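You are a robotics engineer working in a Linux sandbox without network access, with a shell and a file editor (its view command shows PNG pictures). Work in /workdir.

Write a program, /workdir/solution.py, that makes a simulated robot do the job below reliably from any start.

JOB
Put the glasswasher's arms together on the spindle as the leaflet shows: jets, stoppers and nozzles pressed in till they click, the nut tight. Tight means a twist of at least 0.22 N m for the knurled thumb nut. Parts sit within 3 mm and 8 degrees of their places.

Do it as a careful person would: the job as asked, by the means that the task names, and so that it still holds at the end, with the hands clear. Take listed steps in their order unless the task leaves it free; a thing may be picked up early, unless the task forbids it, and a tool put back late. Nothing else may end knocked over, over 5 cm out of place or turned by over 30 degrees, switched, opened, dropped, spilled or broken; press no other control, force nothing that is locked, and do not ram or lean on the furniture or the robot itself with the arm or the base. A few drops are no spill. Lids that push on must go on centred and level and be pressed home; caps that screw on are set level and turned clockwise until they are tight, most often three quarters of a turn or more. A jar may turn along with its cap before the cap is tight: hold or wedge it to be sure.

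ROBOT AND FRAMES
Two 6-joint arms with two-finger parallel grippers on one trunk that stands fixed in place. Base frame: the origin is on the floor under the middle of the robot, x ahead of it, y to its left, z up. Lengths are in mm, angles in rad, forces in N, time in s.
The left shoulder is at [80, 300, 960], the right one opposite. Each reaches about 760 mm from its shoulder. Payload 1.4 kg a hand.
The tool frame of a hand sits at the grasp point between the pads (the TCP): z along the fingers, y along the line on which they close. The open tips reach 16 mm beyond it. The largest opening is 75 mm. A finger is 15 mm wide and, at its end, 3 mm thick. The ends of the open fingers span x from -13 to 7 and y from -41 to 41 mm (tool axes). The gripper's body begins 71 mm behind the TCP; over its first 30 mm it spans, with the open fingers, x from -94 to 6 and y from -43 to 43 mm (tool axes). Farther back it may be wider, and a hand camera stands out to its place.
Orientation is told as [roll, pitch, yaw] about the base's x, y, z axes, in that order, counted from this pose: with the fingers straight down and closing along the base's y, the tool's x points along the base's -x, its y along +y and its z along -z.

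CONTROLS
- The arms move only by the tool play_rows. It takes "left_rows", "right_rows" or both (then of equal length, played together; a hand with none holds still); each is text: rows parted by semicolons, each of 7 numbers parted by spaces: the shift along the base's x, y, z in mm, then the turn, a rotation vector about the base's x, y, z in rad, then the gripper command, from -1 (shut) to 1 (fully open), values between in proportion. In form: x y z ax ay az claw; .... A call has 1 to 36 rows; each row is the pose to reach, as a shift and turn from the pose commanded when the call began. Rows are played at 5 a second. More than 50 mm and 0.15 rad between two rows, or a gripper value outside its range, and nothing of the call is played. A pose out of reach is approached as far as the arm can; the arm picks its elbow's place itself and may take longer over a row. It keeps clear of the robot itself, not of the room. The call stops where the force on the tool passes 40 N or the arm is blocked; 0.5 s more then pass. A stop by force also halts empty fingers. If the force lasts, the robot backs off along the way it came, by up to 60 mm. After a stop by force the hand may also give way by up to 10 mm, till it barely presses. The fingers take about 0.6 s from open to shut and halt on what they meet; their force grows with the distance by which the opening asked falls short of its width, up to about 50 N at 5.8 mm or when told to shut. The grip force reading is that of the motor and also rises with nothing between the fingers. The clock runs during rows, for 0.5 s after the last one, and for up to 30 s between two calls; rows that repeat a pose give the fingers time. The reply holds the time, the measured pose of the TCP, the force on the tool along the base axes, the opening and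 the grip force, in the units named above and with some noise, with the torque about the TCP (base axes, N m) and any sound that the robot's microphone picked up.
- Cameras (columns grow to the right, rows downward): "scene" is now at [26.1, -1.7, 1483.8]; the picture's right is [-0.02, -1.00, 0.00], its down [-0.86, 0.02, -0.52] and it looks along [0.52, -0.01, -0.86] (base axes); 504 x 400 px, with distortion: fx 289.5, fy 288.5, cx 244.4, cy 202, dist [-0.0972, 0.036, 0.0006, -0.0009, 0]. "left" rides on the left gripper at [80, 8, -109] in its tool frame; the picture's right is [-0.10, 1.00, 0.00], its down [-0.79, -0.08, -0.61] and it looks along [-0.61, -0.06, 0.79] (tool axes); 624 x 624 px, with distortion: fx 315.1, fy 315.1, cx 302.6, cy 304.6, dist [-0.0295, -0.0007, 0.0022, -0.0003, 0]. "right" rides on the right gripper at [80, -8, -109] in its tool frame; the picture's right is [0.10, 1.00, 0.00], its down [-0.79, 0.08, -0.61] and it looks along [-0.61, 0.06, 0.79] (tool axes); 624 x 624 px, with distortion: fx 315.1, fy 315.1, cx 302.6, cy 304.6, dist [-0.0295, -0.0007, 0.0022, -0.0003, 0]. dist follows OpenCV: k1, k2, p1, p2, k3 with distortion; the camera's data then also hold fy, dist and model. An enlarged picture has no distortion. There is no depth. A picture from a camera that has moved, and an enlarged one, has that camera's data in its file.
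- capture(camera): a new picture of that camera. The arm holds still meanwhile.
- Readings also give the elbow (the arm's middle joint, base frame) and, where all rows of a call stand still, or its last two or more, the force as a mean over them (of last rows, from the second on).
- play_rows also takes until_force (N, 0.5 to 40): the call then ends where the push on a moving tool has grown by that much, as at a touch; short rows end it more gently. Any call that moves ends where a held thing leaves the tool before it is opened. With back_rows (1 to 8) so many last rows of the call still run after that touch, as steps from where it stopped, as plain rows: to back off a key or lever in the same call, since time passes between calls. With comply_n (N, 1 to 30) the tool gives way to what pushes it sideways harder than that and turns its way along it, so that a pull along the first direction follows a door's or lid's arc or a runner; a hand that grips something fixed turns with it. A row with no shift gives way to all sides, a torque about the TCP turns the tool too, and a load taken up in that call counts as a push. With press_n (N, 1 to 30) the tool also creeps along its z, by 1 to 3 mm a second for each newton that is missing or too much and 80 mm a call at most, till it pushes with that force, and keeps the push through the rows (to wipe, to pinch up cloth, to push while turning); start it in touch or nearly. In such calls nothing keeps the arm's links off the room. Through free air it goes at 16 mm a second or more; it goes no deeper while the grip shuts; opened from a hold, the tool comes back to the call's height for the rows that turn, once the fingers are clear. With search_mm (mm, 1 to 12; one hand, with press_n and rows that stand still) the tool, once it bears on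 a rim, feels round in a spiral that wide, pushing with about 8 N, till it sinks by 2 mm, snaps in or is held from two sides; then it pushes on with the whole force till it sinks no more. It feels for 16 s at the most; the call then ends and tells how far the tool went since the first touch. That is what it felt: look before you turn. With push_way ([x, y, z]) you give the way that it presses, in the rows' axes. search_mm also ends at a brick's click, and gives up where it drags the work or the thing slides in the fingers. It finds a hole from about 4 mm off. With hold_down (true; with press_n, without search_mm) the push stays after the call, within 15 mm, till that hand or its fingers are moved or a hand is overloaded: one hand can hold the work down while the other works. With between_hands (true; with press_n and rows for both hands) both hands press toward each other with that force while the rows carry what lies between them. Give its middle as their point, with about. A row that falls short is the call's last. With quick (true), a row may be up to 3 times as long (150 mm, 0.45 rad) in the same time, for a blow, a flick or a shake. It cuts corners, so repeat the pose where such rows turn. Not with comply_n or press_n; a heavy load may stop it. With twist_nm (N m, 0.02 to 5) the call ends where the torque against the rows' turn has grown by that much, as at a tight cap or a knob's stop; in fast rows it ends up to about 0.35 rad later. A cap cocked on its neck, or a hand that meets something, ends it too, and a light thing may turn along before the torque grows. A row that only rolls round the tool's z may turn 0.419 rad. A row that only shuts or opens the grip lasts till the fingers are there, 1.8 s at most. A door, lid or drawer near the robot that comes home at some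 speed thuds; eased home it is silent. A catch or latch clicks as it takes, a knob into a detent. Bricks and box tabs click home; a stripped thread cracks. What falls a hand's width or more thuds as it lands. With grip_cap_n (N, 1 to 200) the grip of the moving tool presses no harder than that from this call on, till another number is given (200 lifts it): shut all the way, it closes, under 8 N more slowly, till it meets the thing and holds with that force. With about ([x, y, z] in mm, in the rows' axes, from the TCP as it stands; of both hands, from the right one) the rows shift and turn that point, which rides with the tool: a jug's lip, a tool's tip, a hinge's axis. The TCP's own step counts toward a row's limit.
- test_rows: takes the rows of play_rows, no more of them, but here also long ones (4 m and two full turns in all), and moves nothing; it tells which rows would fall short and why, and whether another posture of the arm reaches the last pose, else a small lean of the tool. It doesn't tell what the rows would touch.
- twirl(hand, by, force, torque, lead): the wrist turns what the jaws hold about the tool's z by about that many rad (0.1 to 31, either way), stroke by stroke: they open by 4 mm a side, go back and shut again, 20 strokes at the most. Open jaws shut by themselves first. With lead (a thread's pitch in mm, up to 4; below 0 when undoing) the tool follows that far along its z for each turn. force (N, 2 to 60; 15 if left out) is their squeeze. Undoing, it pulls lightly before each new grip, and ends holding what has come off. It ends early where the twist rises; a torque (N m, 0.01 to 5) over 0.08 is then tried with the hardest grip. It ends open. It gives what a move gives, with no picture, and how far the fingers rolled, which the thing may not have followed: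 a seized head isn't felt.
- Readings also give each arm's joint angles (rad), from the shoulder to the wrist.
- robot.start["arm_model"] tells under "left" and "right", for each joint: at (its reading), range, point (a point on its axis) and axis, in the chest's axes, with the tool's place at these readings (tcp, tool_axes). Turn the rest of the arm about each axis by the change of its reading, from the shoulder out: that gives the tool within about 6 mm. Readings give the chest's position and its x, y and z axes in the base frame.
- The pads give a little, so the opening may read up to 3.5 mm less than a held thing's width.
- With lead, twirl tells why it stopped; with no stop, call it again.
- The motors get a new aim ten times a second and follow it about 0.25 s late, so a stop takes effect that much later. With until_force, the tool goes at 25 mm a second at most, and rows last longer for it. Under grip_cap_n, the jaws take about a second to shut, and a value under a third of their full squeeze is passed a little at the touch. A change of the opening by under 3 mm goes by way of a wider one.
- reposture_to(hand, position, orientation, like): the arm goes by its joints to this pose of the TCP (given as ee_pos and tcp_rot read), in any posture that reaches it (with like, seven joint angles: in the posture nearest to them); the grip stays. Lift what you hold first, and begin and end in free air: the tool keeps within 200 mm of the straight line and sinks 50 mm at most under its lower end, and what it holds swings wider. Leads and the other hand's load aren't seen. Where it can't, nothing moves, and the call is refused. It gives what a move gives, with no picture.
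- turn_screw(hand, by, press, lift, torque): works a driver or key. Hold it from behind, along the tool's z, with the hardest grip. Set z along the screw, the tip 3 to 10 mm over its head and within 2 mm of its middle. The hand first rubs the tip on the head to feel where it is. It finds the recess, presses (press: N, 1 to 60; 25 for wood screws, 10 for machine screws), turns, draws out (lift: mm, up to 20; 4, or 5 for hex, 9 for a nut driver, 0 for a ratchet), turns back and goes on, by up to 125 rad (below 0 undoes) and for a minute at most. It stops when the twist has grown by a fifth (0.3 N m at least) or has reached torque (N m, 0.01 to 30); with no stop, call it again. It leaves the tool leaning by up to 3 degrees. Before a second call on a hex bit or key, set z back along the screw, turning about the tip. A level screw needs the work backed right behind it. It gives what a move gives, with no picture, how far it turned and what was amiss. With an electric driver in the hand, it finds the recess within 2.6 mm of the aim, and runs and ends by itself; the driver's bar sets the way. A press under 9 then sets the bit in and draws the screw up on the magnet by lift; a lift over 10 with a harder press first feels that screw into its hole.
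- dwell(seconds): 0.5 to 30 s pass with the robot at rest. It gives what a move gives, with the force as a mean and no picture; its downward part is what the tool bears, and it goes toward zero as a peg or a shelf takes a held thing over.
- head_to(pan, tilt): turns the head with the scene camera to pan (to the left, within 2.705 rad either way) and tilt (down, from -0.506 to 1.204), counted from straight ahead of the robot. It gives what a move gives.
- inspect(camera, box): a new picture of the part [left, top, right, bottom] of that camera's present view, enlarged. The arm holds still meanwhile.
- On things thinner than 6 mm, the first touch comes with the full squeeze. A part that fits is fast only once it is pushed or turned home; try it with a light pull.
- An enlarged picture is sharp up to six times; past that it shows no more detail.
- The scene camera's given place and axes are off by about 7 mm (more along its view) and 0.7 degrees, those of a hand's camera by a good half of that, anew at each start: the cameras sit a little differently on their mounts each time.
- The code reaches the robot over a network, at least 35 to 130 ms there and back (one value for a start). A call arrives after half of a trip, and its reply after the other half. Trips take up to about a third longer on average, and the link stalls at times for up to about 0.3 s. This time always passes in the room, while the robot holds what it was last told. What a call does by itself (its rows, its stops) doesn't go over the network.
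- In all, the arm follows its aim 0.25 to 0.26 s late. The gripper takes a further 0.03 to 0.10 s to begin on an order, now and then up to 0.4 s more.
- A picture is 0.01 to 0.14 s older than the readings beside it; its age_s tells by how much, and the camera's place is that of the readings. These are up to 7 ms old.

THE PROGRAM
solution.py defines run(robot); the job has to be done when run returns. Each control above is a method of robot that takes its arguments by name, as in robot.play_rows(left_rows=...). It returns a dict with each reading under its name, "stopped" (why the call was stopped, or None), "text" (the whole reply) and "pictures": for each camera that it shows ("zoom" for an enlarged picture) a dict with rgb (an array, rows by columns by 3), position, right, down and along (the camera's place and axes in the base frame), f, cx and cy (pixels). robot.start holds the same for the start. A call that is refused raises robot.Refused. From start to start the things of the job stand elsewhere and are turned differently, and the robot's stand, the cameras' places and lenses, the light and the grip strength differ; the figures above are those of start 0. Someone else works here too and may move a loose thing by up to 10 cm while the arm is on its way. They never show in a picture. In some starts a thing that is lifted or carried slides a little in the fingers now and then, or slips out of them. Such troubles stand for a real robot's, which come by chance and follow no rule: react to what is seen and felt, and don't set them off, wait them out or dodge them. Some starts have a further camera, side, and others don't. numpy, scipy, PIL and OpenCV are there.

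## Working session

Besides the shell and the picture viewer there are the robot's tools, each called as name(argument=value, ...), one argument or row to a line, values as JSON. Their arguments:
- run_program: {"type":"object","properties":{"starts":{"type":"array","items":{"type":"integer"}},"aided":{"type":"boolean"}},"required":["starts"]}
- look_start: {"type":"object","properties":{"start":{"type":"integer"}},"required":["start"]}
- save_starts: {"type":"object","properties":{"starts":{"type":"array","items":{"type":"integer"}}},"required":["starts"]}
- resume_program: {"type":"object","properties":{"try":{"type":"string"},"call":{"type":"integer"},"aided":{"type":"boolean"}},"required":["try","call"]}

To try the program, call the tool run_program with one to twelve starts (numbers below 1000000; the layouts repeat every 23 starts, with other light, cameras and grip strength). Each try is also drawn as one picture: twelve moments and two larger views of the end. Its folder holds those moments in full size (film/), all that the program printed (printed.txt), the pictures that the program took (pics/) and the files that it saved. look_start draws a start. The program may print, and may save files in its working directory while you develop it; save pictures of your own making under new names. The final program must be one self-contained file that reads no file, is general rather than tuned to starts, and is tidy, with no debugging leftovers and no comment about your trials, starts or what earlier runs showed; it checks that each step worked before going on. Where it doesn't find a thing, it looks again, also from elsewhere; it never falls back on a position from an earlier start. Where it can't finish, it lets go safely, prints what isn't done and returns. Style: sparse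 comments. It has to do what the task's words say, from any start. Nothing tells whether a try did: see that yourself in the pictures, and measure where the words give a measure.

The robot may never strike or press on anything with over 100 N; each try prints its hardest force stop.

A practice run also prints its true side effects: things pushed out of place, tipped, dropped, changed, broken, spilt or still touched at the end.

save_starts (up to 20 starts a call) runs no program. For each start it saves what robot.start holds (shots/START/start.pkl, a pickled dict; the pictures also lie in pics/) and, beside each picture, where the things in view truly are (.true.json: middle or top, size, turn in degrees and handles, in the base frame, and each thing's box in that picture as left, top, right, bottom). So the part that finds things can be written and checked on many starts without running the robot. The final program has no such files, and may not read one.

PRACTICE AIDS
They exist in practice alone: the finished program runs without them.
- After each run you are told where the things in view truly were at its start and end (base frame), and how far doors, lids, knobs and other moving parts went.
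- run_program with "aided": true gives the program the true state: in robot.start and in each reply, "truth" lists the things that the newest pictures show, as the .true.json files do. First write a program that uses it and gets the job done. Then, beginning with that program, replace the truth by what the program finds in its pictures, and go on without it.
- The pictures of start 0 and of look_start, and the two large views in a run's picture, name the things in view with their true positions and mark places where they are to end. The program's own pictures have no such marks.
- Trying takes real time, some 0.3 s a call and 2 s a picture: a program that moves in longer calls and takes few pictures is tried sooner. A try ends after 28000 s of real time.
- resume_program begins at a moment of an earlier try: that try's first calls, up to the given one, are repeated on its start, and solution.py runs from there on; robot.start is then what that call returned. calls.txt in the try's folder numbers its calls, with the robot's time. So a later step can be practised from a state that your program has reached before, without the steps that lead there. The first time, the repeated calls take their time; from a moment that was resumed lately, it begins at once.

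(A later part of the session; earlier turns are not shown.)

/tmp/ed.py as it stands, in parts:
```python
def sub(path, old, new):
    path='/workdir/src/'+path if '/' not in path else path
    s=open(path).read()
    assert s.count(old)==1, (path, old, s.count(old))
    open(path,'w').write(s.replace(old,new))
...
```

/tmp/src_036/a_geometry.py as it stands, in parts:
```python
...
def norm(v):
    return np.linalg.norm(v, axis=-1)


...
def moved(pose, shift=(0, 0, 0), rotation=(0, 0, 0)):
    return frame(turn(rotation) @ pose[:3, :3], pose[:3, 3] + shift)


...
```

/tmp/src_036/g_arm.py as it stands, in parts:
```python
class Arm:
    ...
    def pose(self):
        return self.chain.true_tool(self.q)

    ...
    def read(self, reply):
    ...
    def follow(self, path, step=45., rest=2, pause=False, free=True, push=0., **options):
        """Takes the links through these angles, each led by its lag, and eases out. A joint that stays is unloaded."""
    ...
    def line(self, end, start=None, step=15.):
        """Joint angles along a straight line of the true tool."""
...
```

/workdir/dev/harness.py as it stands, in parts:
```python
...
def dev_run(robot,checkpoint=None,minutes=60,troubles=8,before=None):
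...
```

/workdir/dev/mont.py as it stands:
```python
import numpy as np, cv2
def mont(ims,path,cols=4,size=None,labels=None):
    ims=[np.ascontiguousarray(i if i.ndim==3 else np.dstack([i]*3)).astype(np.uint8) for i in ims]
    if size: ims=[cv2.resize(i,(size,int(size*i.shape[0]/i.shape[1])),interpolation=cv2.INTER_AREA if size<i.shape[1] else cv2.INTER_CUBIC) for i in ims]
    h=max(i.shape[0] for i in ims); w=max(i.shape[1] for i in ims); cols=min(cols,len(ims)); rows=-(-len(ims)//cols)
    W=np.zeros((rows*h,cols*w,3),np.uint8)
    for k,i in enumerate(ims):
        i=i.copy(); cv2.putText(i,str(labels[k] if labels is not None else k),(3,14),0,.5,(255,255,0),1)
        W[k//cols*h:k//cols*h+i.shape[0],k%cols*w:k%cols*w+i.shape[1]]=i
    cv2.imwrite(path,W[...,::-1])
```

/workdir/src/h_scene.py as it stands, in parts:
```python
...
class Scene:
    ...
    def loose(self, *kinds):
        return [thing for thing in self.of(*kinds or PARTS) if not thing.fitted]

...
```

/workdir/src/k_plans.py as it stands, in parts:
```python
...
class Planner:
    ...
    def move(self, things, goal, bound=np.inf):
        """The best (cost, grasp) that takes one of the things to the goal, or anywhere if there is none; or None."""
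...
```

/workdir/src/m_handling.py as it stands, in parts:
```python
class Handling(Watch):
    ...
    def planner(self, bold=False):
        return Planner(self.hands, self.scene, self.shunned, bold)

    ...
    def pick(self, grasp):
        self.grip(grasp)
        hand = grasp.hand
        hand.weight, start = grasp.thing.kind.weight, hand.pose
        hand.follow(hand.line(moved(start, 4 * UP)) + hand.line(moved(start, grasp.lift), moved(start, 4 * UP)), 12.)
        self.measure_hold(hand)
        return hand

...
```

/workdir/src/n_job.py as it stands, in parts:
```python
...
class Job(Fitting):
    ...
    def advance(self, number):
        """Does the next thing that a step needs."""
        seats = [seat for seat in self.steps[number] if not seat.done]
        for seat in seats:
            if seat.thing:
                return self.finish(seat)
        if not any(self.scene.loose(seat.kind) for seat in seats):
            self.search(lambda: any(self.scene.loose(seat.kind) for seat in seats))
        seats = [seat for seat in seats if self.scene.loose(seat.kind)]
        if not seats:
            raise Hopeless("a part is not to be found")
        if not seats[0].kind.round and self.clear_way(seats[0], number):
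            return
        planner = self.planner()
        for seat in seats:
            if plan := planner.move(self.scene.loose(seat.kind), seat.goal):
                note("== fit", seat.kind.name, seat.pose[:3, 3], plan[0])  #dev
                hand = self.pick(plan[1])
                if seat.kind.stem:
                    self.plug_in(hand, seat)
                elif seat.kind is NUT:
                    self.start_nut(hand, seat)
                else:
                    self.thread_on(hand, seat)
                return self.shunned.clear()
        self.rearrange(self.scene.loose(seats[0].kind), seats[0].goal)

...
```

```bash
cd /workdir && cat > /tmp/e2.py <<'EOF'
exec(open('/workdir/dev/ed.py').read())
sub('m_handling.py','''        hand.weight, start = grasp.thing.kind.weight, hand.pose
        hand.follow(hand.line(moved(start, 4 * UP)) + hand.line(moved(start, grasp.lift), moved(start, 4 * UP)), 12.)
''','''        hand.weight, start, heard = grasp.thing.kind.weight, hand.pose, len(hand.clicks)
        hand.follow(hand.line(moved(start, 4 * UP)) + hand.line(moved(start, grasp.lift), moved(start, 4 * UP)), 12.)
        del hand.clicks[heard:]  # a plug that is drawn out of a socket may pop
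''')
sub('n_job.py','''            if plan := planner.move(self.scene.loose(seat.kind), seat.goal):
''','''            things = self.scene.loose(seat.kind)
            stuck = [thing for thing in things if norm(thing.pose[:3, 3] - seat.pose[:3, 3]) < 12]
            if plan := planner.move(stuck or things, seat.goal):
''')
EOF
cat dev/ed.py; python3 /tmp/e2.py; cat dev/mock.py; cat dev/harness.py
```

```text
def sub(path, old, new):
    path='/workdir/src/'+path if '/' not in path else path
    s=open(path).read()
    assert s.count(old)==1, (path, old, s.count(old))
    open(path,'w').write(s.replace(old,new))
def cut(path, start, end, new):
    path='/workdir/src/'+path if '/' not in path else path
    s=open(path).read()
    assert s.count(start)==1, (path,start,s.count(start))
    a=s.index(start); b=s.index(end,a+1) if end else len(s)
    open(path,'w').write(s[:a]+new+s[b:])
# offline: the whole job on a kinematic mock with true vision and random slips
exec(open('/workdir/dev/lib.py').read())
import json
KIND={v:next(k for k in PARTS if k.name==n) for n,v in NAMES.items()}
class Refused(Exception): pass
class Mock:
    Refused=Refused
    def __init__(s,start,rng,slip):
        s.start=start; s.rng=rng; s.slip=slip; s.t=0; s.n=0
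    def attach(s,job,true):
        s.job=job; s.true=true; s.H={h.side:dict(h=h,aim=h.motors.copy(),q=h.motors.copy(),open=75.,held=None,hold=None) for h in job.hands}; s.turns=0; s.snapped=set()
    def reply(s,heard=None,stopped=None):
        r={'stopped':stopped,'heard':heard,'t':s.t}; s.n+=1
        for side,d in s.H.items():
            p=d['h'].chain.forward(d['q'])
            r.update({side+'_tcp_rot':Rotation.from_matrix(p[:3,:3]@TOOL_DOWN).as_euler('xyz'),side+'_ee_pos':p[:3,3],side+'_joint angles':np.insert(d['q'],2,0),side+'_opening':d['open'],side+'_ft_force':[0,0,0],side+'_finger_force':0,side+'_torque':[0,0,max(.08,(s.turns-6.2)*11)]})
        return r
    def dwell(s,seconds): s.t+=seconds; return s.reply()
    def reposture_to(s,hand,position,orientation,like):
        s.H[hand]['aim']=s.H[hand]['q'].copy(); s.t+=1; return s.reply()
    def seat_at(s,t,within):
        for seat in s.job.seats:
            if seat.kind is t.kind and norm((seat.pose[:3,3]-t.pose[:3,3])[:2])<within and tilt_of(t.pose)<.2 and not any(o is not t and o.kind is t.kind and norm(o.pose[:3,3]-seat.pose[:3,3])<3 for o in s.true.things):
                if t.pose[2,3]<(seat.pose[2,3]+t.kind.stem if t.kind.stem else TABLE+SPINDLE_TOP): return seat
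    def land(s,t,scatter):
        others=s.true.without(t)
        if seat:=s.seat_at(t,5):
            t.pose=moved(seat.pose,(9.5 if t.kind is NUT else 2 if t.kind.stem and t not in s.snapped else 0)*UP); return
        for k in range(500):
            c=t.middle+s.rng.normal(size=3)*(scatter+k*.15); c[2]=TABLE; k_=t.kind
            if not k_.round:
                roll=np.arctan2(t.pose[2,1],t.pose[2,2]); roll=np.sign(roll)*np.ceil(abs(roll)/(np.pi/2)-.2)*np.pi/2
                if abs(abs(roll)-np.pi/2)<.1 and abs(np.arctan2(t.pose[2,1],t.pose[2,2]))>1.7: roll=0
                args=(yaw_of(t.pose)+s.rng.normal()*(scatter+k*.15)/100,0,roll)
            elif scatter: args=[(0,0,0),(0,0,np.pi),(s.rng.uniform(0,6.3),np.pi/2,0)][s.rng.choice(3,p=[.15,.05,.8] if k_.stem or k_ is SLEEVE else [.8,.2,0] if k_ is NUT else [1,0,0])]
            else: args=(0,0,0) if t.pose[2,2]>.7 else (0,0,np.pi) if t.pose[2,2]<-.7 else (np.arctan2(t.pose[1,2],t.pose[0,2]),np.pi/2,0)
            if k_ in(SLEEVE,BUSH) and args[2]: args=(0,0,0)
            c[2]=others.ground(c[None])[0] if k_.round else TABLE
            pose=resting(k_,c,*args)
            if others.clearance(apply(pose,k_.skin),table=False)>-.3: t.pose=pose; return
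    def play_rows(s,**k):
        side='left' if 'left_rows' in k else 'right'; d=s.H[side]; h=d['h']; rows=np.array([r.split() for r in k[side+'_rows'].split(';')],float)
        assert len(rows)<=36; steps=np.diff(np.vstack([np.zeros(7),rows]),axis=0); assert norm(steps[:,:3]).max()<=50 and norm(steps[:,3:6]).max()<=.155,steps
        o=h.chain.forward(d['aim']); heard=None; s.t+=.7+.2*len(rows)
        for row in (rows if np.linalg.norm(h.bend-d.get('bend',0))<.004 else rows[-1:]):
            q=h.chain.solve(moved(o,row[:3],row[3:6]))
            if q is None: note('   mock: out of reach'); continue
            d['aim']=q; before=h.chain.true_tool(d['q']); q=q-h.bend; d['q']=np.clip(d['q'],q-Arm.BAND,q+Arm.BAND); tool=h.chain.true_tool(d['q']); t=d['held']
            if t:
                if t.kind is NUT and s.seat_at(t,4): s.turns-=gap(tool,before)[5]/2/np.pi; t.pose=moved(s.seat_at(t,4).pose,max(9.5-1.5*s.turns,0)*UP) if t.pose[2,3]<TABLE+124 else tool@d['hold']; continue
                t.pose=tool@d['hold']
                if t.kind.stem and (seat:=s.seat_at(t,3)) and t.pose[2,3]<seat.pose[2,3]+1.5 and t not in s.snapped and d['lucky']: s.snapped.add(t); heard='snap'
                d['fuse']-=1
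                if d['fuse']==0:
                    d['held']=None; d['open']=0.; s.land(t,3+(t.pose[2,3]-TABLE)/3); note('   mock: slip',t); d['aim']=d['q'].copy()
                    return s.reply('thud','the held thing left the tool')
            elif d['open']<1:
                tip=apply(tool,[3,0,16])
                for t in s.true.things:
                    if t.kind.stem and s.seat_at(t,3) and t not in s.snapped and norm(tip-t.middle-10*UP)<5: s.snapped.add(t); heard='snap'; s.land(t,0)
                    elif t.kind in PARTS and t.kind.round and not s.seat_at(t,3) and t.distance(tip[None])[0]<3: t.pose=moved(t.pose,(tool-before)[:3,3]*[1,1,0]); d['pushed']=t
        d['bend']=h.bend
        if t:=d.pop('pushed',None): s.land(t,1)
        want=(rows[-1,6]+1)*37.5; tool=h.chain.true_tool(d['q'])
        if d['held'] and want>d['open']: t=d['held']; d['held']=None; t.kind is NUT and s.turns>.5 or s.land(t,0)
        if not d['held'] and want<1<d['open']:
            near=[t for t in s.true.things if t.kind in PARTS and t.distance(apply(tool,[[0,0,12],[4,0,14],[-4,0,10]])).min()<.5]
            if near:
                t=min(near,key=lambda t:t.kind.radius); d.update(held=t,hold=inverse(tool)@t.pose,open=h.width-1,lucky=s.rng.random()<.7,fuse=s.rng.integers(12,45) if s.rng.random()<s.slip and not s.seat_at(t,4) else -1)
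        if not d['held']: d['open']=want
        return s.reply(heard)
class MockJob(Job):
    def twin(s,thing,within):
        T=[t for t in s.robot.true.of(thing.kind) if norm(t.middle-thing.middle)<within]
        return min(T,key=lambda t:norm(t.middle-thing.middle)) if T else None
    def measure(s,hand,thing,point):
        if t:=s.twin(thing,8):
            if norm(t.middle-thing.middle)>.5 or abs(t.pose[:3,2]@thing.pose[:3,2])<.99: thing.pose=t.pose if thing.kind.round or t.pose[:3,0]@thing.pose[:3,0]>0 else t.pose@level((0,0,0),np.pi)
        return bool(t)
    def measure_hold(s,hand,picture=None): return False
    def aim(s,*a): return np.zeros(3),False
    def protrusion(s,hand,seat): t=s.twin(seat.thing,5); return t and t.pose[2,3]-seat.pose[2,3]
    def photograph(s,viewpoints):
        for hand,pose in viewpoints[:2]:
            try: s.take_turn(hand); hand.travel(s.scene,pose); hand.set_opening(75)
            except Trouble as e: note('   mock: no viewpoint',e)
    def review(s,pictures):
        s.scene.things=[t for t in s.scene.things if t.fitted or t.kind not in PARTS]
        s.scene.things+=[Thing(t.kind,t.pose) for t in s.robot.true.of(*PARTS) if not any(o.kind is t.kind and norm(o.middle-t.middle)<10 for o in s.scene.things)]
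def layout(n):
    T={}
    for f in glob.glob(f'shots/{n}/pics/*.true.json'):
        d=json.load(open(f))
        for t in (d if isinstance(d,list) else d['things']): T[t['name'],tuple(t['centre'])]=t
    return list(T.values())
def mock(path,seed,slip):
    old=fetch(path); rng=np.random.default_rng(seed); start=pickle.load(open('shots/0/start.pkl','rb')); r=Mock(start,rng,slip); SPY[0]=r
    job=MockJob(r); job.robot=r; job.scene=old.scene; job.spots=old.spots
    for h,o in zip(job.hands,old.hands):
        h.chain,h.lens=o.chain,o.lens; h.motors=h.aim=h.chain.reach(h.home)
    stand=job.stand; stand.pose=level(np.r_[apply(stand.pose,40*UP)[:2],TABLE],yaw_of(stand.pose)); job.steps=leaflet_steps(stand.pose)
    r.attach(job,Scene([Thing(t.kind,t.pose) for t in job.scene.things])); t0=time.time(); TROUBLES[0]=25
    LOG[0]=open(f'/tmp/mock_{seed}.log','w')
    try: job.assemble(); job.stand_back(); end='ok'
    except (Hopeless,Trouble,Abort) as e: end=repr(e)
    except Exception: end=traceback.format_exc()
    print(path,seed,end,f'robot {r.t:.0f}s calls {r.n} cpu {time.time()-t0:.0f}s left',sum(not s.done for s in job.seats),'snapped',len(r.snapped),'turns %.1f'%r.turns,flush=True)
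keep=show=lambda *a,**k:None
if __name__=='__main__':
    for a in sys.argv[2:]:
        d,seed=a.split(':'); mock(sorted(glob.glob(f'runs/{d}/keep/*step.pkl'))[0],int(seed),float(sys.argv[1]))
# dev harness: logging, call counting, checkpoints
import hashlib,io,traceback
class Abort(BaseException): pass
LIMIT=[1e18]; TROUBLES=[99]
LAGS=[]; LOG=[None]; SPY=[None]; COUNT=[0]
def fmt(x):
    if isinstance(x,Thing): return f"{x.kind.name}@{x.pose[:3,3].round(1)} yaw{yaw_of(x.pose)/DEG:.1f} tilt{tilt_of(x.pose)/DEG:.1f}"
    if isinstance(x,np.ndarray) and x.shape==(4,4):
        return f"T{x[:3,3].round(1)} h{np.arctan2(-x[0,1],x[1,1])/DEG:.0f} l{np.arctan2(-x[2,0],-x[2,2])/DEG:.0f}"
    if isinstance(x,(float,np.floating)): return f"{x:.2f}"
    return str(x)
def note(*a):
    line=f"[{SPY[0].n if SPY[0] else 0} t{getattr(SPY[0],'t',0):.0f} c{time.process_time():.0f}] "+" ".join(map(fmt,a))
    if LOG[0]: print(line,file=LOG[0],flush=True)
    else: print(line)
    if a and isinstance(a[0],str) and a[0]=='!! trouble':
        TROUBLES[0]-=1
        if TROUBLES[0]==-1: raise Abort('troubles')
class Spy:
    def __init__(s,robot,n=0): s.t=0; s.r=robot; s.n=n; s.start=robot.start; s.Refused=robot.Refused; s.last=None
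    def __getattr__(s,name):
        f=getattr(s.r,name)
        def g(**k):
            try: out=f(**k)
            except s.Refused as e:
                note('REFUSED',name,e); raise
            s.n+=1
            s.t=out.get('t',getattr(s,'t',0))
            if time.time()>LIMIT[0]: LIMIT[0]=1e18; raise Abort('wall time')
            if 'truth' in out: s.truth=out['truth']
            if name not in('capture','inspect'):
                odd={k:v for k,v in out.items() if not k.startswith(('left_','right_','chest','head')) and k not in('t','text','pictures','truth') and v and 'joints allow' not in k and k!='stops so far'}
                if odd: note('  reply',name,odd)
                s.last=out
            return out
        return g
def _names(): return {id(v):k for k,v in globals().items() if isinstance(v,(type,Kind)) and (isinstance(v,Kind) or v.__module__ in('builtins',globals().get('__name__')) and k[0].isupper())}
class _P(pickle.Pickler):
    def persistent_id(s,o):
        if isinstance(o,Spy): return ('robot',)
        if id(o) in s.names: return ('name',s.names[id(o)])
        if isinstance(o,np.ndarray) and o.dtype==np.uint8 and o.size>1e5:
            f=os.path.abspath('arr/'+hashlib.md5(o.tobytes()).hexdigest()+'.png'); os.makedirs('arr',exist_ok=True)
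            if not os.path.exists(f): cv2.imwrite(f,o,[cv2.IMWRITE_PNG_COMPRESSION,1])
            return ('arr',f)
class _U(pickle.Unpickler):
    def persistent_load(s,p):
        return SPY[0] if p[0]=='robot' else globals()[p[1]] if p[0]=='name' else cv2.imread(p[1])
def keep(tag,obj):
    if not LOG[0]: return
    os.makedirs('keep',exist_ok=True); p=_P(open(f'keep/{SPY[0].n:04d}_{tag}.pkl','wb')); p.names=_names(); p.dump(obj)
def fetch(path): return _U(open(sorted(glob.glob(path))[-1],'rb')).load()
def show(tag,picture,*things,text=''):
    if not LOG[0]: return
    im=gam(picture.rgb,.7).copy(); os.makedirs('dbg',exist_ok=True)
    with open('dbg/meta.pkl','ab') as f: pickle.dump((SPY[0].n,tag,{k:v for k,v in picture.__dict__.items() if k not in('rgb','blocked')},[(next((k.name for k in FIXTURES+PARTS if k.solids is s),None),p) for s,p in things]),f)
    for k,(solids,pose) in enumerate(things): draw(im,picture,solids,pose,[(gripper(picture.opening)[:-2],picture.tool)],[(0,255,0),(255,0,255),(0,255,255)][k%3],spacing=7)
    im=flip(im); cv2.putText(im,f'{SPY[0].n} {tag} {text}',(4,18),0,.6,(255,255,0),2)
    os.makedirs('dbg',exist_ok=True); COUNT[0]+=1; cv2.imwrite(f'dbg/{SPY[0].n:04d}_{COUNT[0]%100:02d}_{tag}.jpg',im[...,::-1])
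def begin(robot,checkpoint=None):
    LOG[0]=open('log.txt','w'); n=int(os.path.basename(sorted(glob.glob(checkpoint))[-1])[:4]) if checkpoint else 0
    SPY[0]=Spy(robot,n)
    return fetch(checkpoint) if checkpoint else SPY[0]
NAMES={'blue jet':'blue wash jet','yellow jet':'yellow wash jet','nozzle':'red rinse nozzle','stopper':'end stopper','bush':'bearing bush','sleeve':'spacer sleeve','nut':'knurled thumb nut','wash arm':'plastic wash arm','rinse arm':'steel rinse arm'}
def truth(job,hand,seat,shift=None):
    T=[t for t in getattr(SPY[0],'truth',None) or [] if t['name']==NAMES[seat.kind.name]]
    if not T: return
    mine=apply(hand.pose@hand.hold,seat.kind.centre) if hand.held else apply(seat.pose,seat.kind.centre)
    t=min(T,key=lambda t:norm(mine-t['centre'])); st=[t['centre'] for t in SPY[0].truth if 'stand' in t['name'] or 'spindle' in t['name']]
    note('  truth',seat.kind.name,hand.side,t['centre'],t['tilt'],t['yaw'],'believed',None if shift is None else mine-apply(seat.pose,seat.kind.centre)-shift,'seat',seat.pose[:3,3],'tool',hand.pose,'stand',st[:1])
def upgrade(w):
    for h in w.hands:
        d=h.__dict__
        if 'q' in d: d['motors']=d.pop('q'); d['play']=d.pop('way'); d['heard']=''
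        d.setdefault('bend',0.); d.setdefault('weight',0.); d.setdefault('spot',np.zeros(3))
    return w

def dev_run(robot,checkpoint=None,minutes=60,troubles=8,before=None):
    LIMIT[0]=time.time()+60*minutes; TROUBLES[0]=troubles; t0=time.time()
    job=begin(robot,checkpoint)
    if not checkpoint: job=Job(job)
    try:
        if before: job=before(job)
        try: job.assemble()
        except (Hopeless,Trouble) as e: note('STOP',repr(e))
        keep('end',job); job.stand_back()
    except Abort as e: note('STOP abort',e)
    except Exception: note('STOP crash',traceback.format_exc())
    import resource
    pickle.dump(LAGS,open('lags.pkl','wb'))
    left=[seat.kind.name for step in job.steps for seat in step if not seat.done] if isinstance(job,Job) else '?'
    note('END left',len(left),left[:1],'wall',(time.time()-t0)/60,'MB',resource.getrusage(0).ru_maxrss//1024)
```

```bash
cd /workdir && (timeout 560 python3 dev/mock.py 0.15 036_start9:1 036_start0:2 036_start4:3 > /tmp/mo1.txt 2>&1 &  timeout 560 python3 dev/mock.py 0.15 036_start15:4 036_start7:5 036_start11:6 > /tmp/mo2.txt 2>&1; wait); cat /tmp/mo1.txt /tmp/mo2.txt; cat dev/msum.sh
```

```text
runs/036_start9/keep/0056_step.pkl 1 Hopeless('blue jet: no way to get at it') robot 710s calls 310 cpu 388s left 12 snapped 4 turns 0.0
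runs/036_start15/keep/0055_step.pkl 4 Hopeless('nozzle: no way to get at it') robot 1924s calls 815 cpu 356s left 1 snapped 11 turns 6.3
#!/bin/bash
for i in "$@"; do grep -ahE "== fit|!! t|relay|mock|shove|strokes|press on" /tmp/mock_$i.log | cut -c1-90 | sed -E 's/^\[[0-9]+ t[0-9]+ c([0-9]+)\]/\1/; s/yaw.*//; s/ \[[ 0-9.-]*\] / /; s/(Missing).*/\1/; s/== fit //; s/press on.*/P/' | tr '\n' ';' | tr -s ' '; echo; done
```

```bash
cd /workdir && dev/msum.sh 1 4; grep -aE "drag|touched" /tmp/mock_1.log | cut -c1-200; tail -30 /tmp/mock_4.log | cut -c1-200
```

```text
7 bush 2.51;11 relay blue jet@[ 644.6 -161.2 745.3] ;17 relay blue jet@[ 644.6 -161.2 745.3] ;30 !! trouble Missing;31 relay blue jet@[ 643.9 -150.2 753. ] ;33 relay blue jet@[ 643.9 -150.2 753. ] ;42 !! trouble Missing;42 relay blue jet@[ 638.5 -161.8 753. ] ;44 relay blue jet@[ 638.5 -161.8 753. ] ;56 !! trouble Missing;57 relay blue jet@[ 597.4 -193.1 748. ] ;67 relay blue jet@[ 597.4 -193.1 748. ] ;73 relay yellow jet@[ 541.8 -270.4 745. ] ;78 relay nozzle@[ 537.1 -230. 744.8] ;81 wash arm 2.61;83 blue jet 0.41;85 P;87 blue jet 0.77;89 P;90 blue jet 1.23;92 mock: slip blue jet@[ 526.8 -233.4 766.1] ;92 !! trouble Missing;94 yellow jet 0.12;96 mock: slip yellow jet@[ 559.5 -248.1 753. ] ;96 !! trouble Missing;98 yellow jet 0.36;102 relay blue jet@[ 526.8 -233.4 766.1] ;134 relay blue jet@[349.1 183.5 748. ] ;136 relay blue jet@[ 526.8 -233.4 766.1] ;145 relay blue jet@[368.4 125.4 748. ] ;147 blue jet 0.13;149 P;152 relay blue jet@[ 526.8 -233.4 766.1] ;172 relay blue jet@[ 526.8 -233.4 766.1] ;195 !! trouble Missing;198 relay blue jet@[ 526.8 -233.4 766.1] ;222 relay blue jet@[ 526.8 -233.4 766.1] ;243 !! trouble Missing;245 relay blue jet@[ 526.8 -233.4 766.1] ;266 relay blue jet@[ 526.8 -233.4 766.1] ;289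 !! trouble Missing;292 relay blue jet@[ 526.8 -233.4 766.1] ;312 relay blue jet@[ 526.8 -233.4 766.1] ;334 !! trouble Missing;336 relay blue jet@[ 526.8 -233.4 766.1] ;359 relay blue jet@[ 526.8 -233.4 766.1] ;
5 bush 2.51;12 relay blue jet@[527.6 134.5 752.6] ;13 mock: slip blue jet@[376. 10.2 748. ] ;13 !! trouble Missing;31 relay yellow jet@[ 540.6 -101.2 747.8] ;37 relay nut@[669.9 -36.1 740.6] ;41 wash arm 2.32;45 blue jet 0.78;45 mock: slip blue jet@[592.5 -42.4 748. ] ;45 !! trouble Missing;47 blue jet 0.97;48 P;50 blue jet 2.77;52 P;53 yellow jet 0.76;55 P;56 relay blue jet@[592.5 -42.4 748. ] ;62 relay blue jet@[376. 10.2 748. ] ;64 blue jet 0.41;66 relay blue jet@[592.5 -42.4 748. ] ;70 relay blue jet@[592.5 -42.4 748. ] ;86 !! trouble Missing;86 relay blue jet@[622.5 -81.9 748. ] ;90 relay blue jet@[622.5 -81.9 748. ] ;100 !! trouble Missing;101 relay blue jet@[620.3 -83.9 748. ] ;118 relay blue jet@[620.3 -83.9 748. ] ;131 relay blue jet@[384.6 10.9 748. ] ;133 blue jet 0.35;148 relay yellow jet@[382.8 188.2 748. ] ;150 yellow jet 0.12;151 P;152 stopper 0.41;154 relay stopper@[ 589.5 -399.6 739.5] ;155 mock: slip stopper@[ 507.8 -146. 750.4] ;155 !! trouble Missing;181 relay stopper@[ 507.8 -146. 750.4] ;194 relay stopper@[381.2 221.2 750.4] ;195 stopper 0.12;196 sleeve 0.76;199 rinse arm 1.31;201 bush 1.00;202 nut 0.77;206 strokes left 42.00 40.00 -90.00 -25.00;215 nozzle 0.41;217 nozzle 1.22;219 P;220 nozzle 1.22;222 mock: slip nozzle@[ 594.3 -137.8 747. ] ;222 !! trouble Missing;223 nozzle 1.85;225 relay nozzle@[ 594.3 -137.8 747. ] ;267 relay nozzle@[ 594.3 -137.8 747. ] ;280 relay nozzle@[386.6 -76.7 747. ] ;282 mock: slip nozzle@[379.9 170.2 747. ] ;282 !! trouble Missing;295 relay nozzle@[379.9 170.2 747. ] ;296 nozzle 2.25;298 mock: slip nozzle@[686.8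 55.2 747. ] ;298 !! trouble Missing;299 relay nozzle@[686.8 55.2 747. ] ;300 relay nozzle@[686.8 55.2 747. ] ;310 !! trouble Missing;310 relay nozzle@[686.8 55.2 747. ] ;312 relay nozzle@[686.8 55.2 747. ] ;320 !! trouble Missing;320 relay nozzle@[686.8 55.2 747. ] ;321 relay nozzle@[686.8 55.2 747. ] ;328 !! trouble Missing;329 relay nozzle@[686.8 55.2 747. ] ;330 relay nozzle@[686.8 55.2 747. ] ;339 !! trouble Missing;339 relay nozzle@[686.8 55.2 747. ] ;341 relay nozzle@[686.8 55.2 747. ] ;
[15 t39 c30] drag right blue jet@[ 644.6 -161.2  745.3] yaw-0.0 tilt0.0 T[ 643.1 -174.2  777.1] h-15 l12 [-17.5  -30.31   0.  ]
[20 t52 c30]   touched [-0.65  0.3  -1.97] [0 0 0]
[22 t58 c30]   dragged [-17.39 -30.32   0.04] [0 0 0]
[31 t76 c41] drag right blue jet@[ 643.9 -150.2  753. ] yaw-88.0 tilt90.0 T[ 642.7 -173.8  771.7] h-15 l12 [-17.5  -30.31   0.  ]
[36 t88 c41]   touched [-0.67  0.3  -1.97] [0 0 0]
[38 t93 c42]   dragged [-17.42 -30.32   0.03] [0 0 0]
[47 t111 c55] drag right blue jet@[ 638.5 -161.8  753. ] yaw-98.4 tilt90.0 T[ 633.1 -182.6  773.8] h-30 l12 [-30.31 -17.5    0.  ]
[52 t123 c56]   touched [-0.68  0.35 -1.96] [0 0 0]
[54 t129 c56]   dragged [-30.31 -17.5    0.  ] [0 0 0]
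[141 t342 c85]   touched [-1.06 -0.22 -2.  ] [0 0 0]
[166 t397 c90]   touched [-1.02 -0.36 -1.99] [0 0 0]
[286 t663 c149]   touched [-1.07 -0.09 -1.99] [0 0 0]
[774 t1838 c296]   lower -5.00 [ 0.05  0.14 -5.  ] [ 0.01 -0.01 -0.  ] F [0 0 0]
[776 t1841 c296] == fit nozzle [673.45  54.25 840.5 ] 2.25
[776 t1841 c296] grip left nozzle@[375.2 181.5 739.3] yaw0.0 tilt0.0 T[368.4 183.3 763.2] h-15 l45 open 28.00 lift [ 0.  0. 40.]
[779 t1850 c297]   stage 0.55 [0.07 0.18 0.  ]
[780 t1852 c297]   stage 0.20 [ 0.  0. -0.]
[781 t1854 c297]   stage 0 [ 0.02  0.05 -0.  ]
[781 t1854 c297]   at grasp [ 0.02  0.05 -0.  ] [ 0.    0.   -0.07]
[782 t1855 c297]   closed 13.00 0 width 14.00
[783 t1858 c297] carry T[666.6  56.1 864.4] h-15 l45 drop 0.00
[783 t1865 c298]    mock: slip nozzle@[686.8  55.2 747. ] yaw44.6 tilt90.0
[784 t1865 c298] !! trouble Missing(<__main__.Thing object at 0x7f0c4c608440>) stopped = self.send(aims[1:] + aims[-1:] * rest, **options)
[784 t1865 c298] !! recover Missing nozzle@[657.1  59.1 873.9] yaw0.2 tilt0.0
[795 t1885 c299] relay nozzle@[686.8  55.2 747. ] yaw44.6 tilt90.0 None None
[795 t1885 c300] relay nozzle@[686.8  55.2 747. ] yaw44.6 tilt90.0 None None
[795 t1885 c310] !! trouble Missing(<__main__.Thing object at 0x7f0c4c608360>) ~~~~~~~~~~~~~~^^^^^^^^^^^^^^^^^^^^^^^^^^^^^^^^^^^^^^^^^^^^^^^^
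[795 t1885 c310] !! recover Missing nozzle@[686.8  55.2 747. ] yaw44.6 tilt90.0
[800 t1895 c310] relay nozzle@[686.8  55.2 747. ] yaw44.6 tilt90.0 None None
[800 t1895 c312] relay nozzle@[686.8  55.2 747. ] yaw44.6 tilt90.0 None None
[800 t1895 c320] !! trouble Missing(<__main__.Thing object at 0x7f0c4c609b00>) ~~~~~~~~~~~~~~^^^^^^^^^^^^^^^^^^^^^^^^^^^^^^^^^^^^^^^^^^^^^^^^
[800 t1895 c320] !! recover Missing nozzle@[686.8  55.2 747. ] yaw44.6 tilt90.0
[805 t1904 c320] relay nozzle@[686.8  55.2 747. ] yaw44.6 tilt90.0 None None
[805 t1904 c321] relay nozzle@[686.8  55.2 747. ] yaw44.6 tilt90.0 None None
[805 t1904 c328] !! trouble Missing(<__main__.Thing object at 0x7f0c4c608440>) ~~~~~~~~~~~~~~^^^^^^^^^^^^^^^^^^^^^^^^^^^^^^^^^^^^^^^^^^^^^^^^
[805 t1904 c328] !! recover Missing nozzle@[686.8  55.2 747. ] yaw44.6 tilt90.0
[810 t1914 c329] relay nozzle@[686.8  55.2 747. ] yaw44.6 tilt90.0 None None
[810 t1914 c330] relay nozzle@[686.8  55.2 747. ] yaw44.6 tilt90.0 None None
[810 t1914 c339] !! trouble Missing(<__main__.Thing object at 0x7f0c4c608360>) ~~~~~~~~~~~~~~^^^^^^^^^^^^^^^^^^^^^^^^^^^^^^^^^^^^^^^^^^^^^^^^
[810 t1914 c339] !! recover Missing nozzle@[686.8  55.2 747. ] yaw44.6 tilt90.0
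[815 t1924 c339] relay nozzle@[686.8  55.2 747. ] yaw44.6 tilt90.0 None None
[815 t1924 c341] relay nozzle@[686.8  55.2 747. ] yaw44.6 tilt90.0 None None
```

```bash
cd /workdir && ls runs/036_start9/keep | head -5; cat > solution.py <<'EOF'
exec(open('/workdir/dev/lib.py').read())
def before(j):
    j.alarms=[]
    j.steps[0][0].done=True
    return j
def run(robot): dev_run(robot,'/workdir/runs/036_start9/keep/0056_step.pkl',minutes=9,troubles=3,before=before)
EOF
```

```text
0056_step.pkl
0056_survey.pkl
0079_step.pkl
0080_step.pkl
0097_step.pkl
```

resume_program(
  try="036_start9",
  call=56,
  aided=true,
)

```text
start 9: the program ran to its end; ended at 416 s after 118 calls; force stops 0; side effects: arm jet1 is still touched; picture: runs/039_start9/film.png
truly, at the start (base frame, mm): plastic wash arm middle [562.0, 79.0, 753.0], turned 5.0 degrees; spacer sleeve middle [479.0, 161.0, 755.0], turned -154.0 degrees; steel rinse arm middle [493.0, 263.0, 751.0], turned 159.0 degrees; bearing bush middle [371.0, -15.0, 746.0], turned 73.0 degrees; bearing bush middle [468.0, -61.0, 746.0], turned -110.0 degrees; knurled thumb nut middle [378.0, -107.0, 749.0], turned -71.0 degrees; yellow wash jet middle [547.0, -267.0, 756.0], turned -9.0 degrees; blue wash jet middle [650.0, -157.0, 756.0], turned -41.0 degrees; blue wash jet middle [451.0, -195.0, 751.0], turned 76.0 degrees; blue wash jet middle [494.0, -619.0, 751.0], turned 28.0 degrees; blue wash jet middle [644.0, -518.0, 751.0], turned -146.0 degrees; yellow wash jet middle [418.0, -559.0, 751.0], turned -43.0 degrees; end stopper middle [378.0, -393.0, 749.0], turned -133.0 degrees; end stopper middle [387.0, -466.0, 749.0], turned 101.0 degrees; red rinse nozzle middle [392.0, -522.0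, 751.0], turned 17.0 degrees; red rinse nozzle middle [542.0, -227.0, 756.0], turned 21.0 degrees
truly, at the end (base frame, mm): plastic wash arm middle [562.0, 79.0, 753.0], turned 5.0 degrees; spacer sleeve middle [479.0, 161.0, 755.0], turned -154.0 degrees; steel rinse arm middle [493.0, 263.0, 751.0], turned 159.0 degrees; bearing bush middle [371.0, -15.0, 746.0], turned 73.0 degrees; bearing bush middle [468.0, -61.0, 746.0], turned -110.0 degrees; knurled thumb nut middle [378.0, -107.0, 749.0], turned -71.0 degrees; yellow wash jet middle [364.0, 46.0, 751.0], turned -55.0 degrees; blue wash jet middle [646.0, -165.0, 753.0], turned -29.0 degrees; blue wash jet middle [451.0, -195.0, 751.0], turned 76.0 degrees; blue wash jet middle [494.0, -619.0, 751.0], turned 28.0 degrees; blue wash jet middle [644.0, -518.0, 751.0], turned -146.0 degrees; yellow wash jet middle [418.0, -559.0, 751.0], turned -43.0 degrees; end stopper middle [378.0, -393.0, 749.0], turned -133.0 degrees; end stopper middle [387.0, -466.0, 749.0], turned 101.0 degrees; red rinse nozzle middle [392.0, -522.0, 751.0], turned 17.0 degrees; red rinse nozzle middle [363.0, -193.0, 751.0], turned 22.0 degrees
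```

```bash
cd /workdir; cut -c1-190 runs/039_start9/log.txt | grep -avE "stage|lower|at grasp|closed" | head -90; ls runs/039_start9/dbg
```

```text
[56 t0 c3] relay blue jet@[ 644.6 -161.2  745.3] yaw-0.0 tilt0.0 None None
[56 t0 c10] relay blue jet@[ 644.6 -161.2  745.3] yaw-0.0 tilt0.0 None None
[56 t0 c20] drag right blue jet@[ 644.6 -161.2  745.3] yaw-0.0 tilt0.0 T[ 643.1 -174.2  777.1] h-15 l12 [-17.5  -30.31   0.  ]
[64 t134 c21] measure blue jet@[ 644.6 -161.2  745.3] yaw-0.0 tilt0.0 0.91 [ 0.56 -0.23 -0.11] [0.02 0.   0.  ] True
[64 t134 c21]     line_up [ 0.1   0.   -0.91] height 7.80
[65 t136 c21]     line_up [0.04 0.   1.85] height 9.49
[66 t138 c21]     line_up [0.04 0.   0.33] height 8.40
[67 t140 c21]   touched [-0.39  0.05 -1.11] [-3.3 -0.1  2.3]
[69 t146 c21]   dragged [-24.57 -32.1  -20.44] [ 5.14 -0.39 -1.95]
[71 t149 c21] !! trouble Missing(<<run_path>.Thing object at 0x7f152c709350>) ~~~~~~~~~^^^^^^^
[71 t149 c21] !! recover Missing blue jet@[ 645.2 -161.5  745.2] yaw0.0 tilt0.0
[92 t189 c25]   tumble rinse arm@[489.5 259.9 740. ] yaw-21.0 tilt0.0 -> rinse arm@[490.5 263.2 741.4] yaw-21.1 tilt13.5 0.61
[92 t189 c25]   tumble rinse arm@[489.5 259.9 762.4] yaw-21.0 tilt180.0 -> rinse arm@[490.2 259.4 756.9] yaw-21.0 tilt166.2 0.58
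[92 t189 c26]   tumble rinse arm@[493.7 270.6 757. ] yaw-21.0 tilt90.0 -> rinse arm@[491.6 269.1 747. ] yaw-21.1 tilt43.6 0.51
[92 t189 c26]   tumble rinse arm@[485.4 249.1 757. ] yaw-21.0 tilt90.0 -> rinse arm@[485.4 253.9 747.3] yaw-21.3 tilt79.3 0.58
[92 t189 c33] review blue jet@[ 643.9 -159.1  753.3] yaw67.3 tilt90.5 0.68 lacking []
[92 t189 c38] relay yellow jet@[ 541.8 -270.4  745. ] yaw-0.0 tilt0.0 T[360.  45. 740.] h-0 l-180 0.78
[92 t189 c38] grip right yellow jet@[ 541.8 -270.4  745. ] yaw-0.0 tilt0.0 T[ 541.8 -272.7  769.9] h90 l-0 open 30.00 lift [ 0.  0. 40.]
[98 t216 c38] measure yellow jet@[ 541.8 -270.4  745. ] yaw-0.0 tilt0.0 0.96 [-0.09 -0.36 -0.2 ] [ 0.01 -0.03 -0.  ] True
[104 t227 c40]   other 0.60 0.70
[104 t227 c40]   other 0.60 0.60
[104 t227 c40] measure yellow jet@[ 541.7 -270.8  744.8] yaw-0.0 tilt0.0 0.60 [ 0.27  0.12 -0.08] [-0.05 -0.01  0.  ] True
[107 t234 c40] hold yellow jet 0.86 [-1.03 -0.09 -0.07] [-0.91  0.45  0.13]
[107 t234 c40] carry T[358.3  41.8 764.7] h45 l2 drop 0.00
[109 t240 c41] hold yellow jet 0.91 [-0.14  0.07 -0.57] [-0.36  0.17  0.03]
[114 t249 c42] measure yellow jet@[360.  45. 740.] yaw0.0 tilt0.0 0.98 [-0.1   0.14  0.19] [ 0.02  0.   -0.  ] True
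[114 t249 c47] relay nozzle@[ 537.1 -230.   744.8] yaw0.0 tilt0.1 T[ 360. -195.  740.] h-0 l-180 0.33
[114 t249 c47] grip right nozzle@[ 537.1 -230.   744.8] yaw0.0 tilt0.1 T[ 533.5 -230.9  770. ] h15 l12 open 28.00 lift [ 0.  0. 40.]
[117 t262 c48] measure nozzle@[ 537.1 -230.   744.8] yaw0.0 tilt0.1 0.92 [-0.09  3.21  0.15] [0.05 0.06 0.  ] True
[121 t269 c49] measure nozzle@[ 537.  -226.7  745. ] yaw0.0 tilt0.0 0.75 [ 0.72 -2.84 -0.15] [ 0.02  0.05 -0.  ] True
[124 t274 c49] hold nozzle 0.82 [-0.38  0.51 -0.6 ] [ 0.05 -0.08  0.05]
[124 t274 c49] carry T[ 356.4 -196.6  765.3] h15 l11 drop 0.00
[126 t279 c50] hold nozzle 0.96 [ 0.11 -0.3  -0.07] [ 0.04 -0.57  0.01]
[131 t288 c50] measure nozzle@[ 360. -195.  740.] yaw0.0 tilt0.0 0.91 [-0.77  0.53 -0.18] [-0.04 -0.02  0.  ] True
[131 t288 c52] relay blue jet@[ 643.9 -159.1  753.3] yaw67.3 tilt90.5 None None
[131 t288 c55] relay blue jet@[ 643.9 -159.1  753.3] yaw67.3 tilt90.5 None None
[131 t288 c67] drag right blue jet@[ 643.9 -159.1  753.3] yaw67.3 tilt90.5 T[ 638.9 -179.9  774. ] h-15 l12 [-17.5  -30.31   0.  ]
[136 t319 c70] measure blue jet@[ 643.9 -159.1  753.3] yaw67.3 tilt90.5 0.89 [ 2.24 -0.92  0.06] [-0.2   0.31 -6.27] True
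[136 t319 c70]     line_up [-0.24  0.   -1.43] height 11.89
[137 t321 c70]     line_up [-0.24  0.    0.39] height 13.15
[138 t323 c70]   touched [ 0.47  0.31 -1.83] [-6.3  0.6  1.6]
[140 t329 c70]   dragged [-25.24 -31.07 -18.77] [ 6.27 -0.66 -1.94]
[142 t333 c70] !! trouble Missing(<<run_path>.Thing object at 0x7f152c2a9320>) ~~~~~~~~~^^^^^^^
[142 t333 c70] !! recover Missing blue jet@[ 646.2 -160.   753.3] yaw109.9 tilt90.2
[163 t372 c74]   tumble rinse arm@[489.5 259.9 740. ] yaw-21.0 tilt0.0 -> rinse arm@[490.6 263.  741. ] yaw-20.9 tilt12.8 0.65
[163 t372 c74]   tumble rinse arm@[489.5 259.9 762.4] yaw-21.0 tilt180.0 -> rinse arm@[489.8 259.2 757.6] yaw-20.8 tilt167.7 0.60
[163 t372 c74]   tumble rinse arm@[493.7 270.6 757. ] yaw-21.0 tilt90.0 -> rinse arm@[489.6 263.6 742.1] yaw-20.9 tilt14.4 0.57
[163 t372 c75]   tumble rinse arm@[485.4 249.1 757. ] yaw-21.0 tilt90.0 -> rinse arm@[486.7 253.  748.2] yaw-21.1 tilt79.4 0.57
[163 t372 c81] review blue jet@[ 645.7 -159.   753.4] yaw52.9 tilt90.2 0.75 lacking []
[163 t372 c83] relay blue jet@[ 645.7 -159.   753.4] yaw52.9 tilt90.2 None None
[163 t372 c85] relay blue jet@[ 645.7 -159.   753.4] yaw52.9 tilt90.2 None None
[163 t372 c93] drag right blue jet@[ 645.7 -159.   753.4] yaw52.9 tilt90.2 T[ 639.7 -179.4  774.2] h-15 l12 [-17.5  -30.31   0.  ]
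[171 t410 c93] measure blue jet@[ 645.7 -159.   753.4] yaw52.9 tilt90.2 0.87 [ 1.02 -0.8   0.06] [ 0.07  0.24 -1.04] True
[171 t410 c93]     line_up [-0.54  0.   -0.86] height 8.30
[172 t412 c93]     line_up [-0.52  0.    0.41] height 8.79
[173 t414 c93]   touched [-0.66  0.78 -2.32] [-4.   0.1  2.3]
[174 t416 c93] STOP abort wall time
[174 t416 c94] END left 17 ['wash arm'] wall 9.04 MB 147
0064_01_measure.jpg
0098_02_measure.jpg
0104_03_measure.jpg
0107_04_hold.jpg
0109_05_hold.jpg
0114_06_measure.jpg
0117_07_measure.jpg
0121_08_measure.jpg
0124_09_hold.jpg
0126_10_hold.jpg
0131_11_measure.jpg
0136_12_measure.jpg
0171_13_measure.jpg
meta.pkl
```

```bash
cd /workdir && cat dev/multi.py; python3 dev/multi.py 039 480 9:64 9:136 9:171
```

```text
# multi.py RUN size start:call[:tag] ...
import glob,cv2,sys
sys.path.insert(0,'/workdir/dev')
from mont import mont
run=sys.argv[1]; size=int(sys.argv[2]); fs=[]; labels=[]
for w in sys.argv[3:]:
    s,n,*tag=w.split(':'); g=sorted(glob.glob(f'/workdir/runs/{run}_start{s}/dbg/{int(n):04d}*{tag[0] if tag else ""}*'))
    if g: fs.append(g[-1]); labels.append('')
    else: print('none',w)
mont([cv2.imread(f)[...,::-1] for f in fs],'/tmp/m.png',cols=1600//size,size=size,labels=labels)
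```

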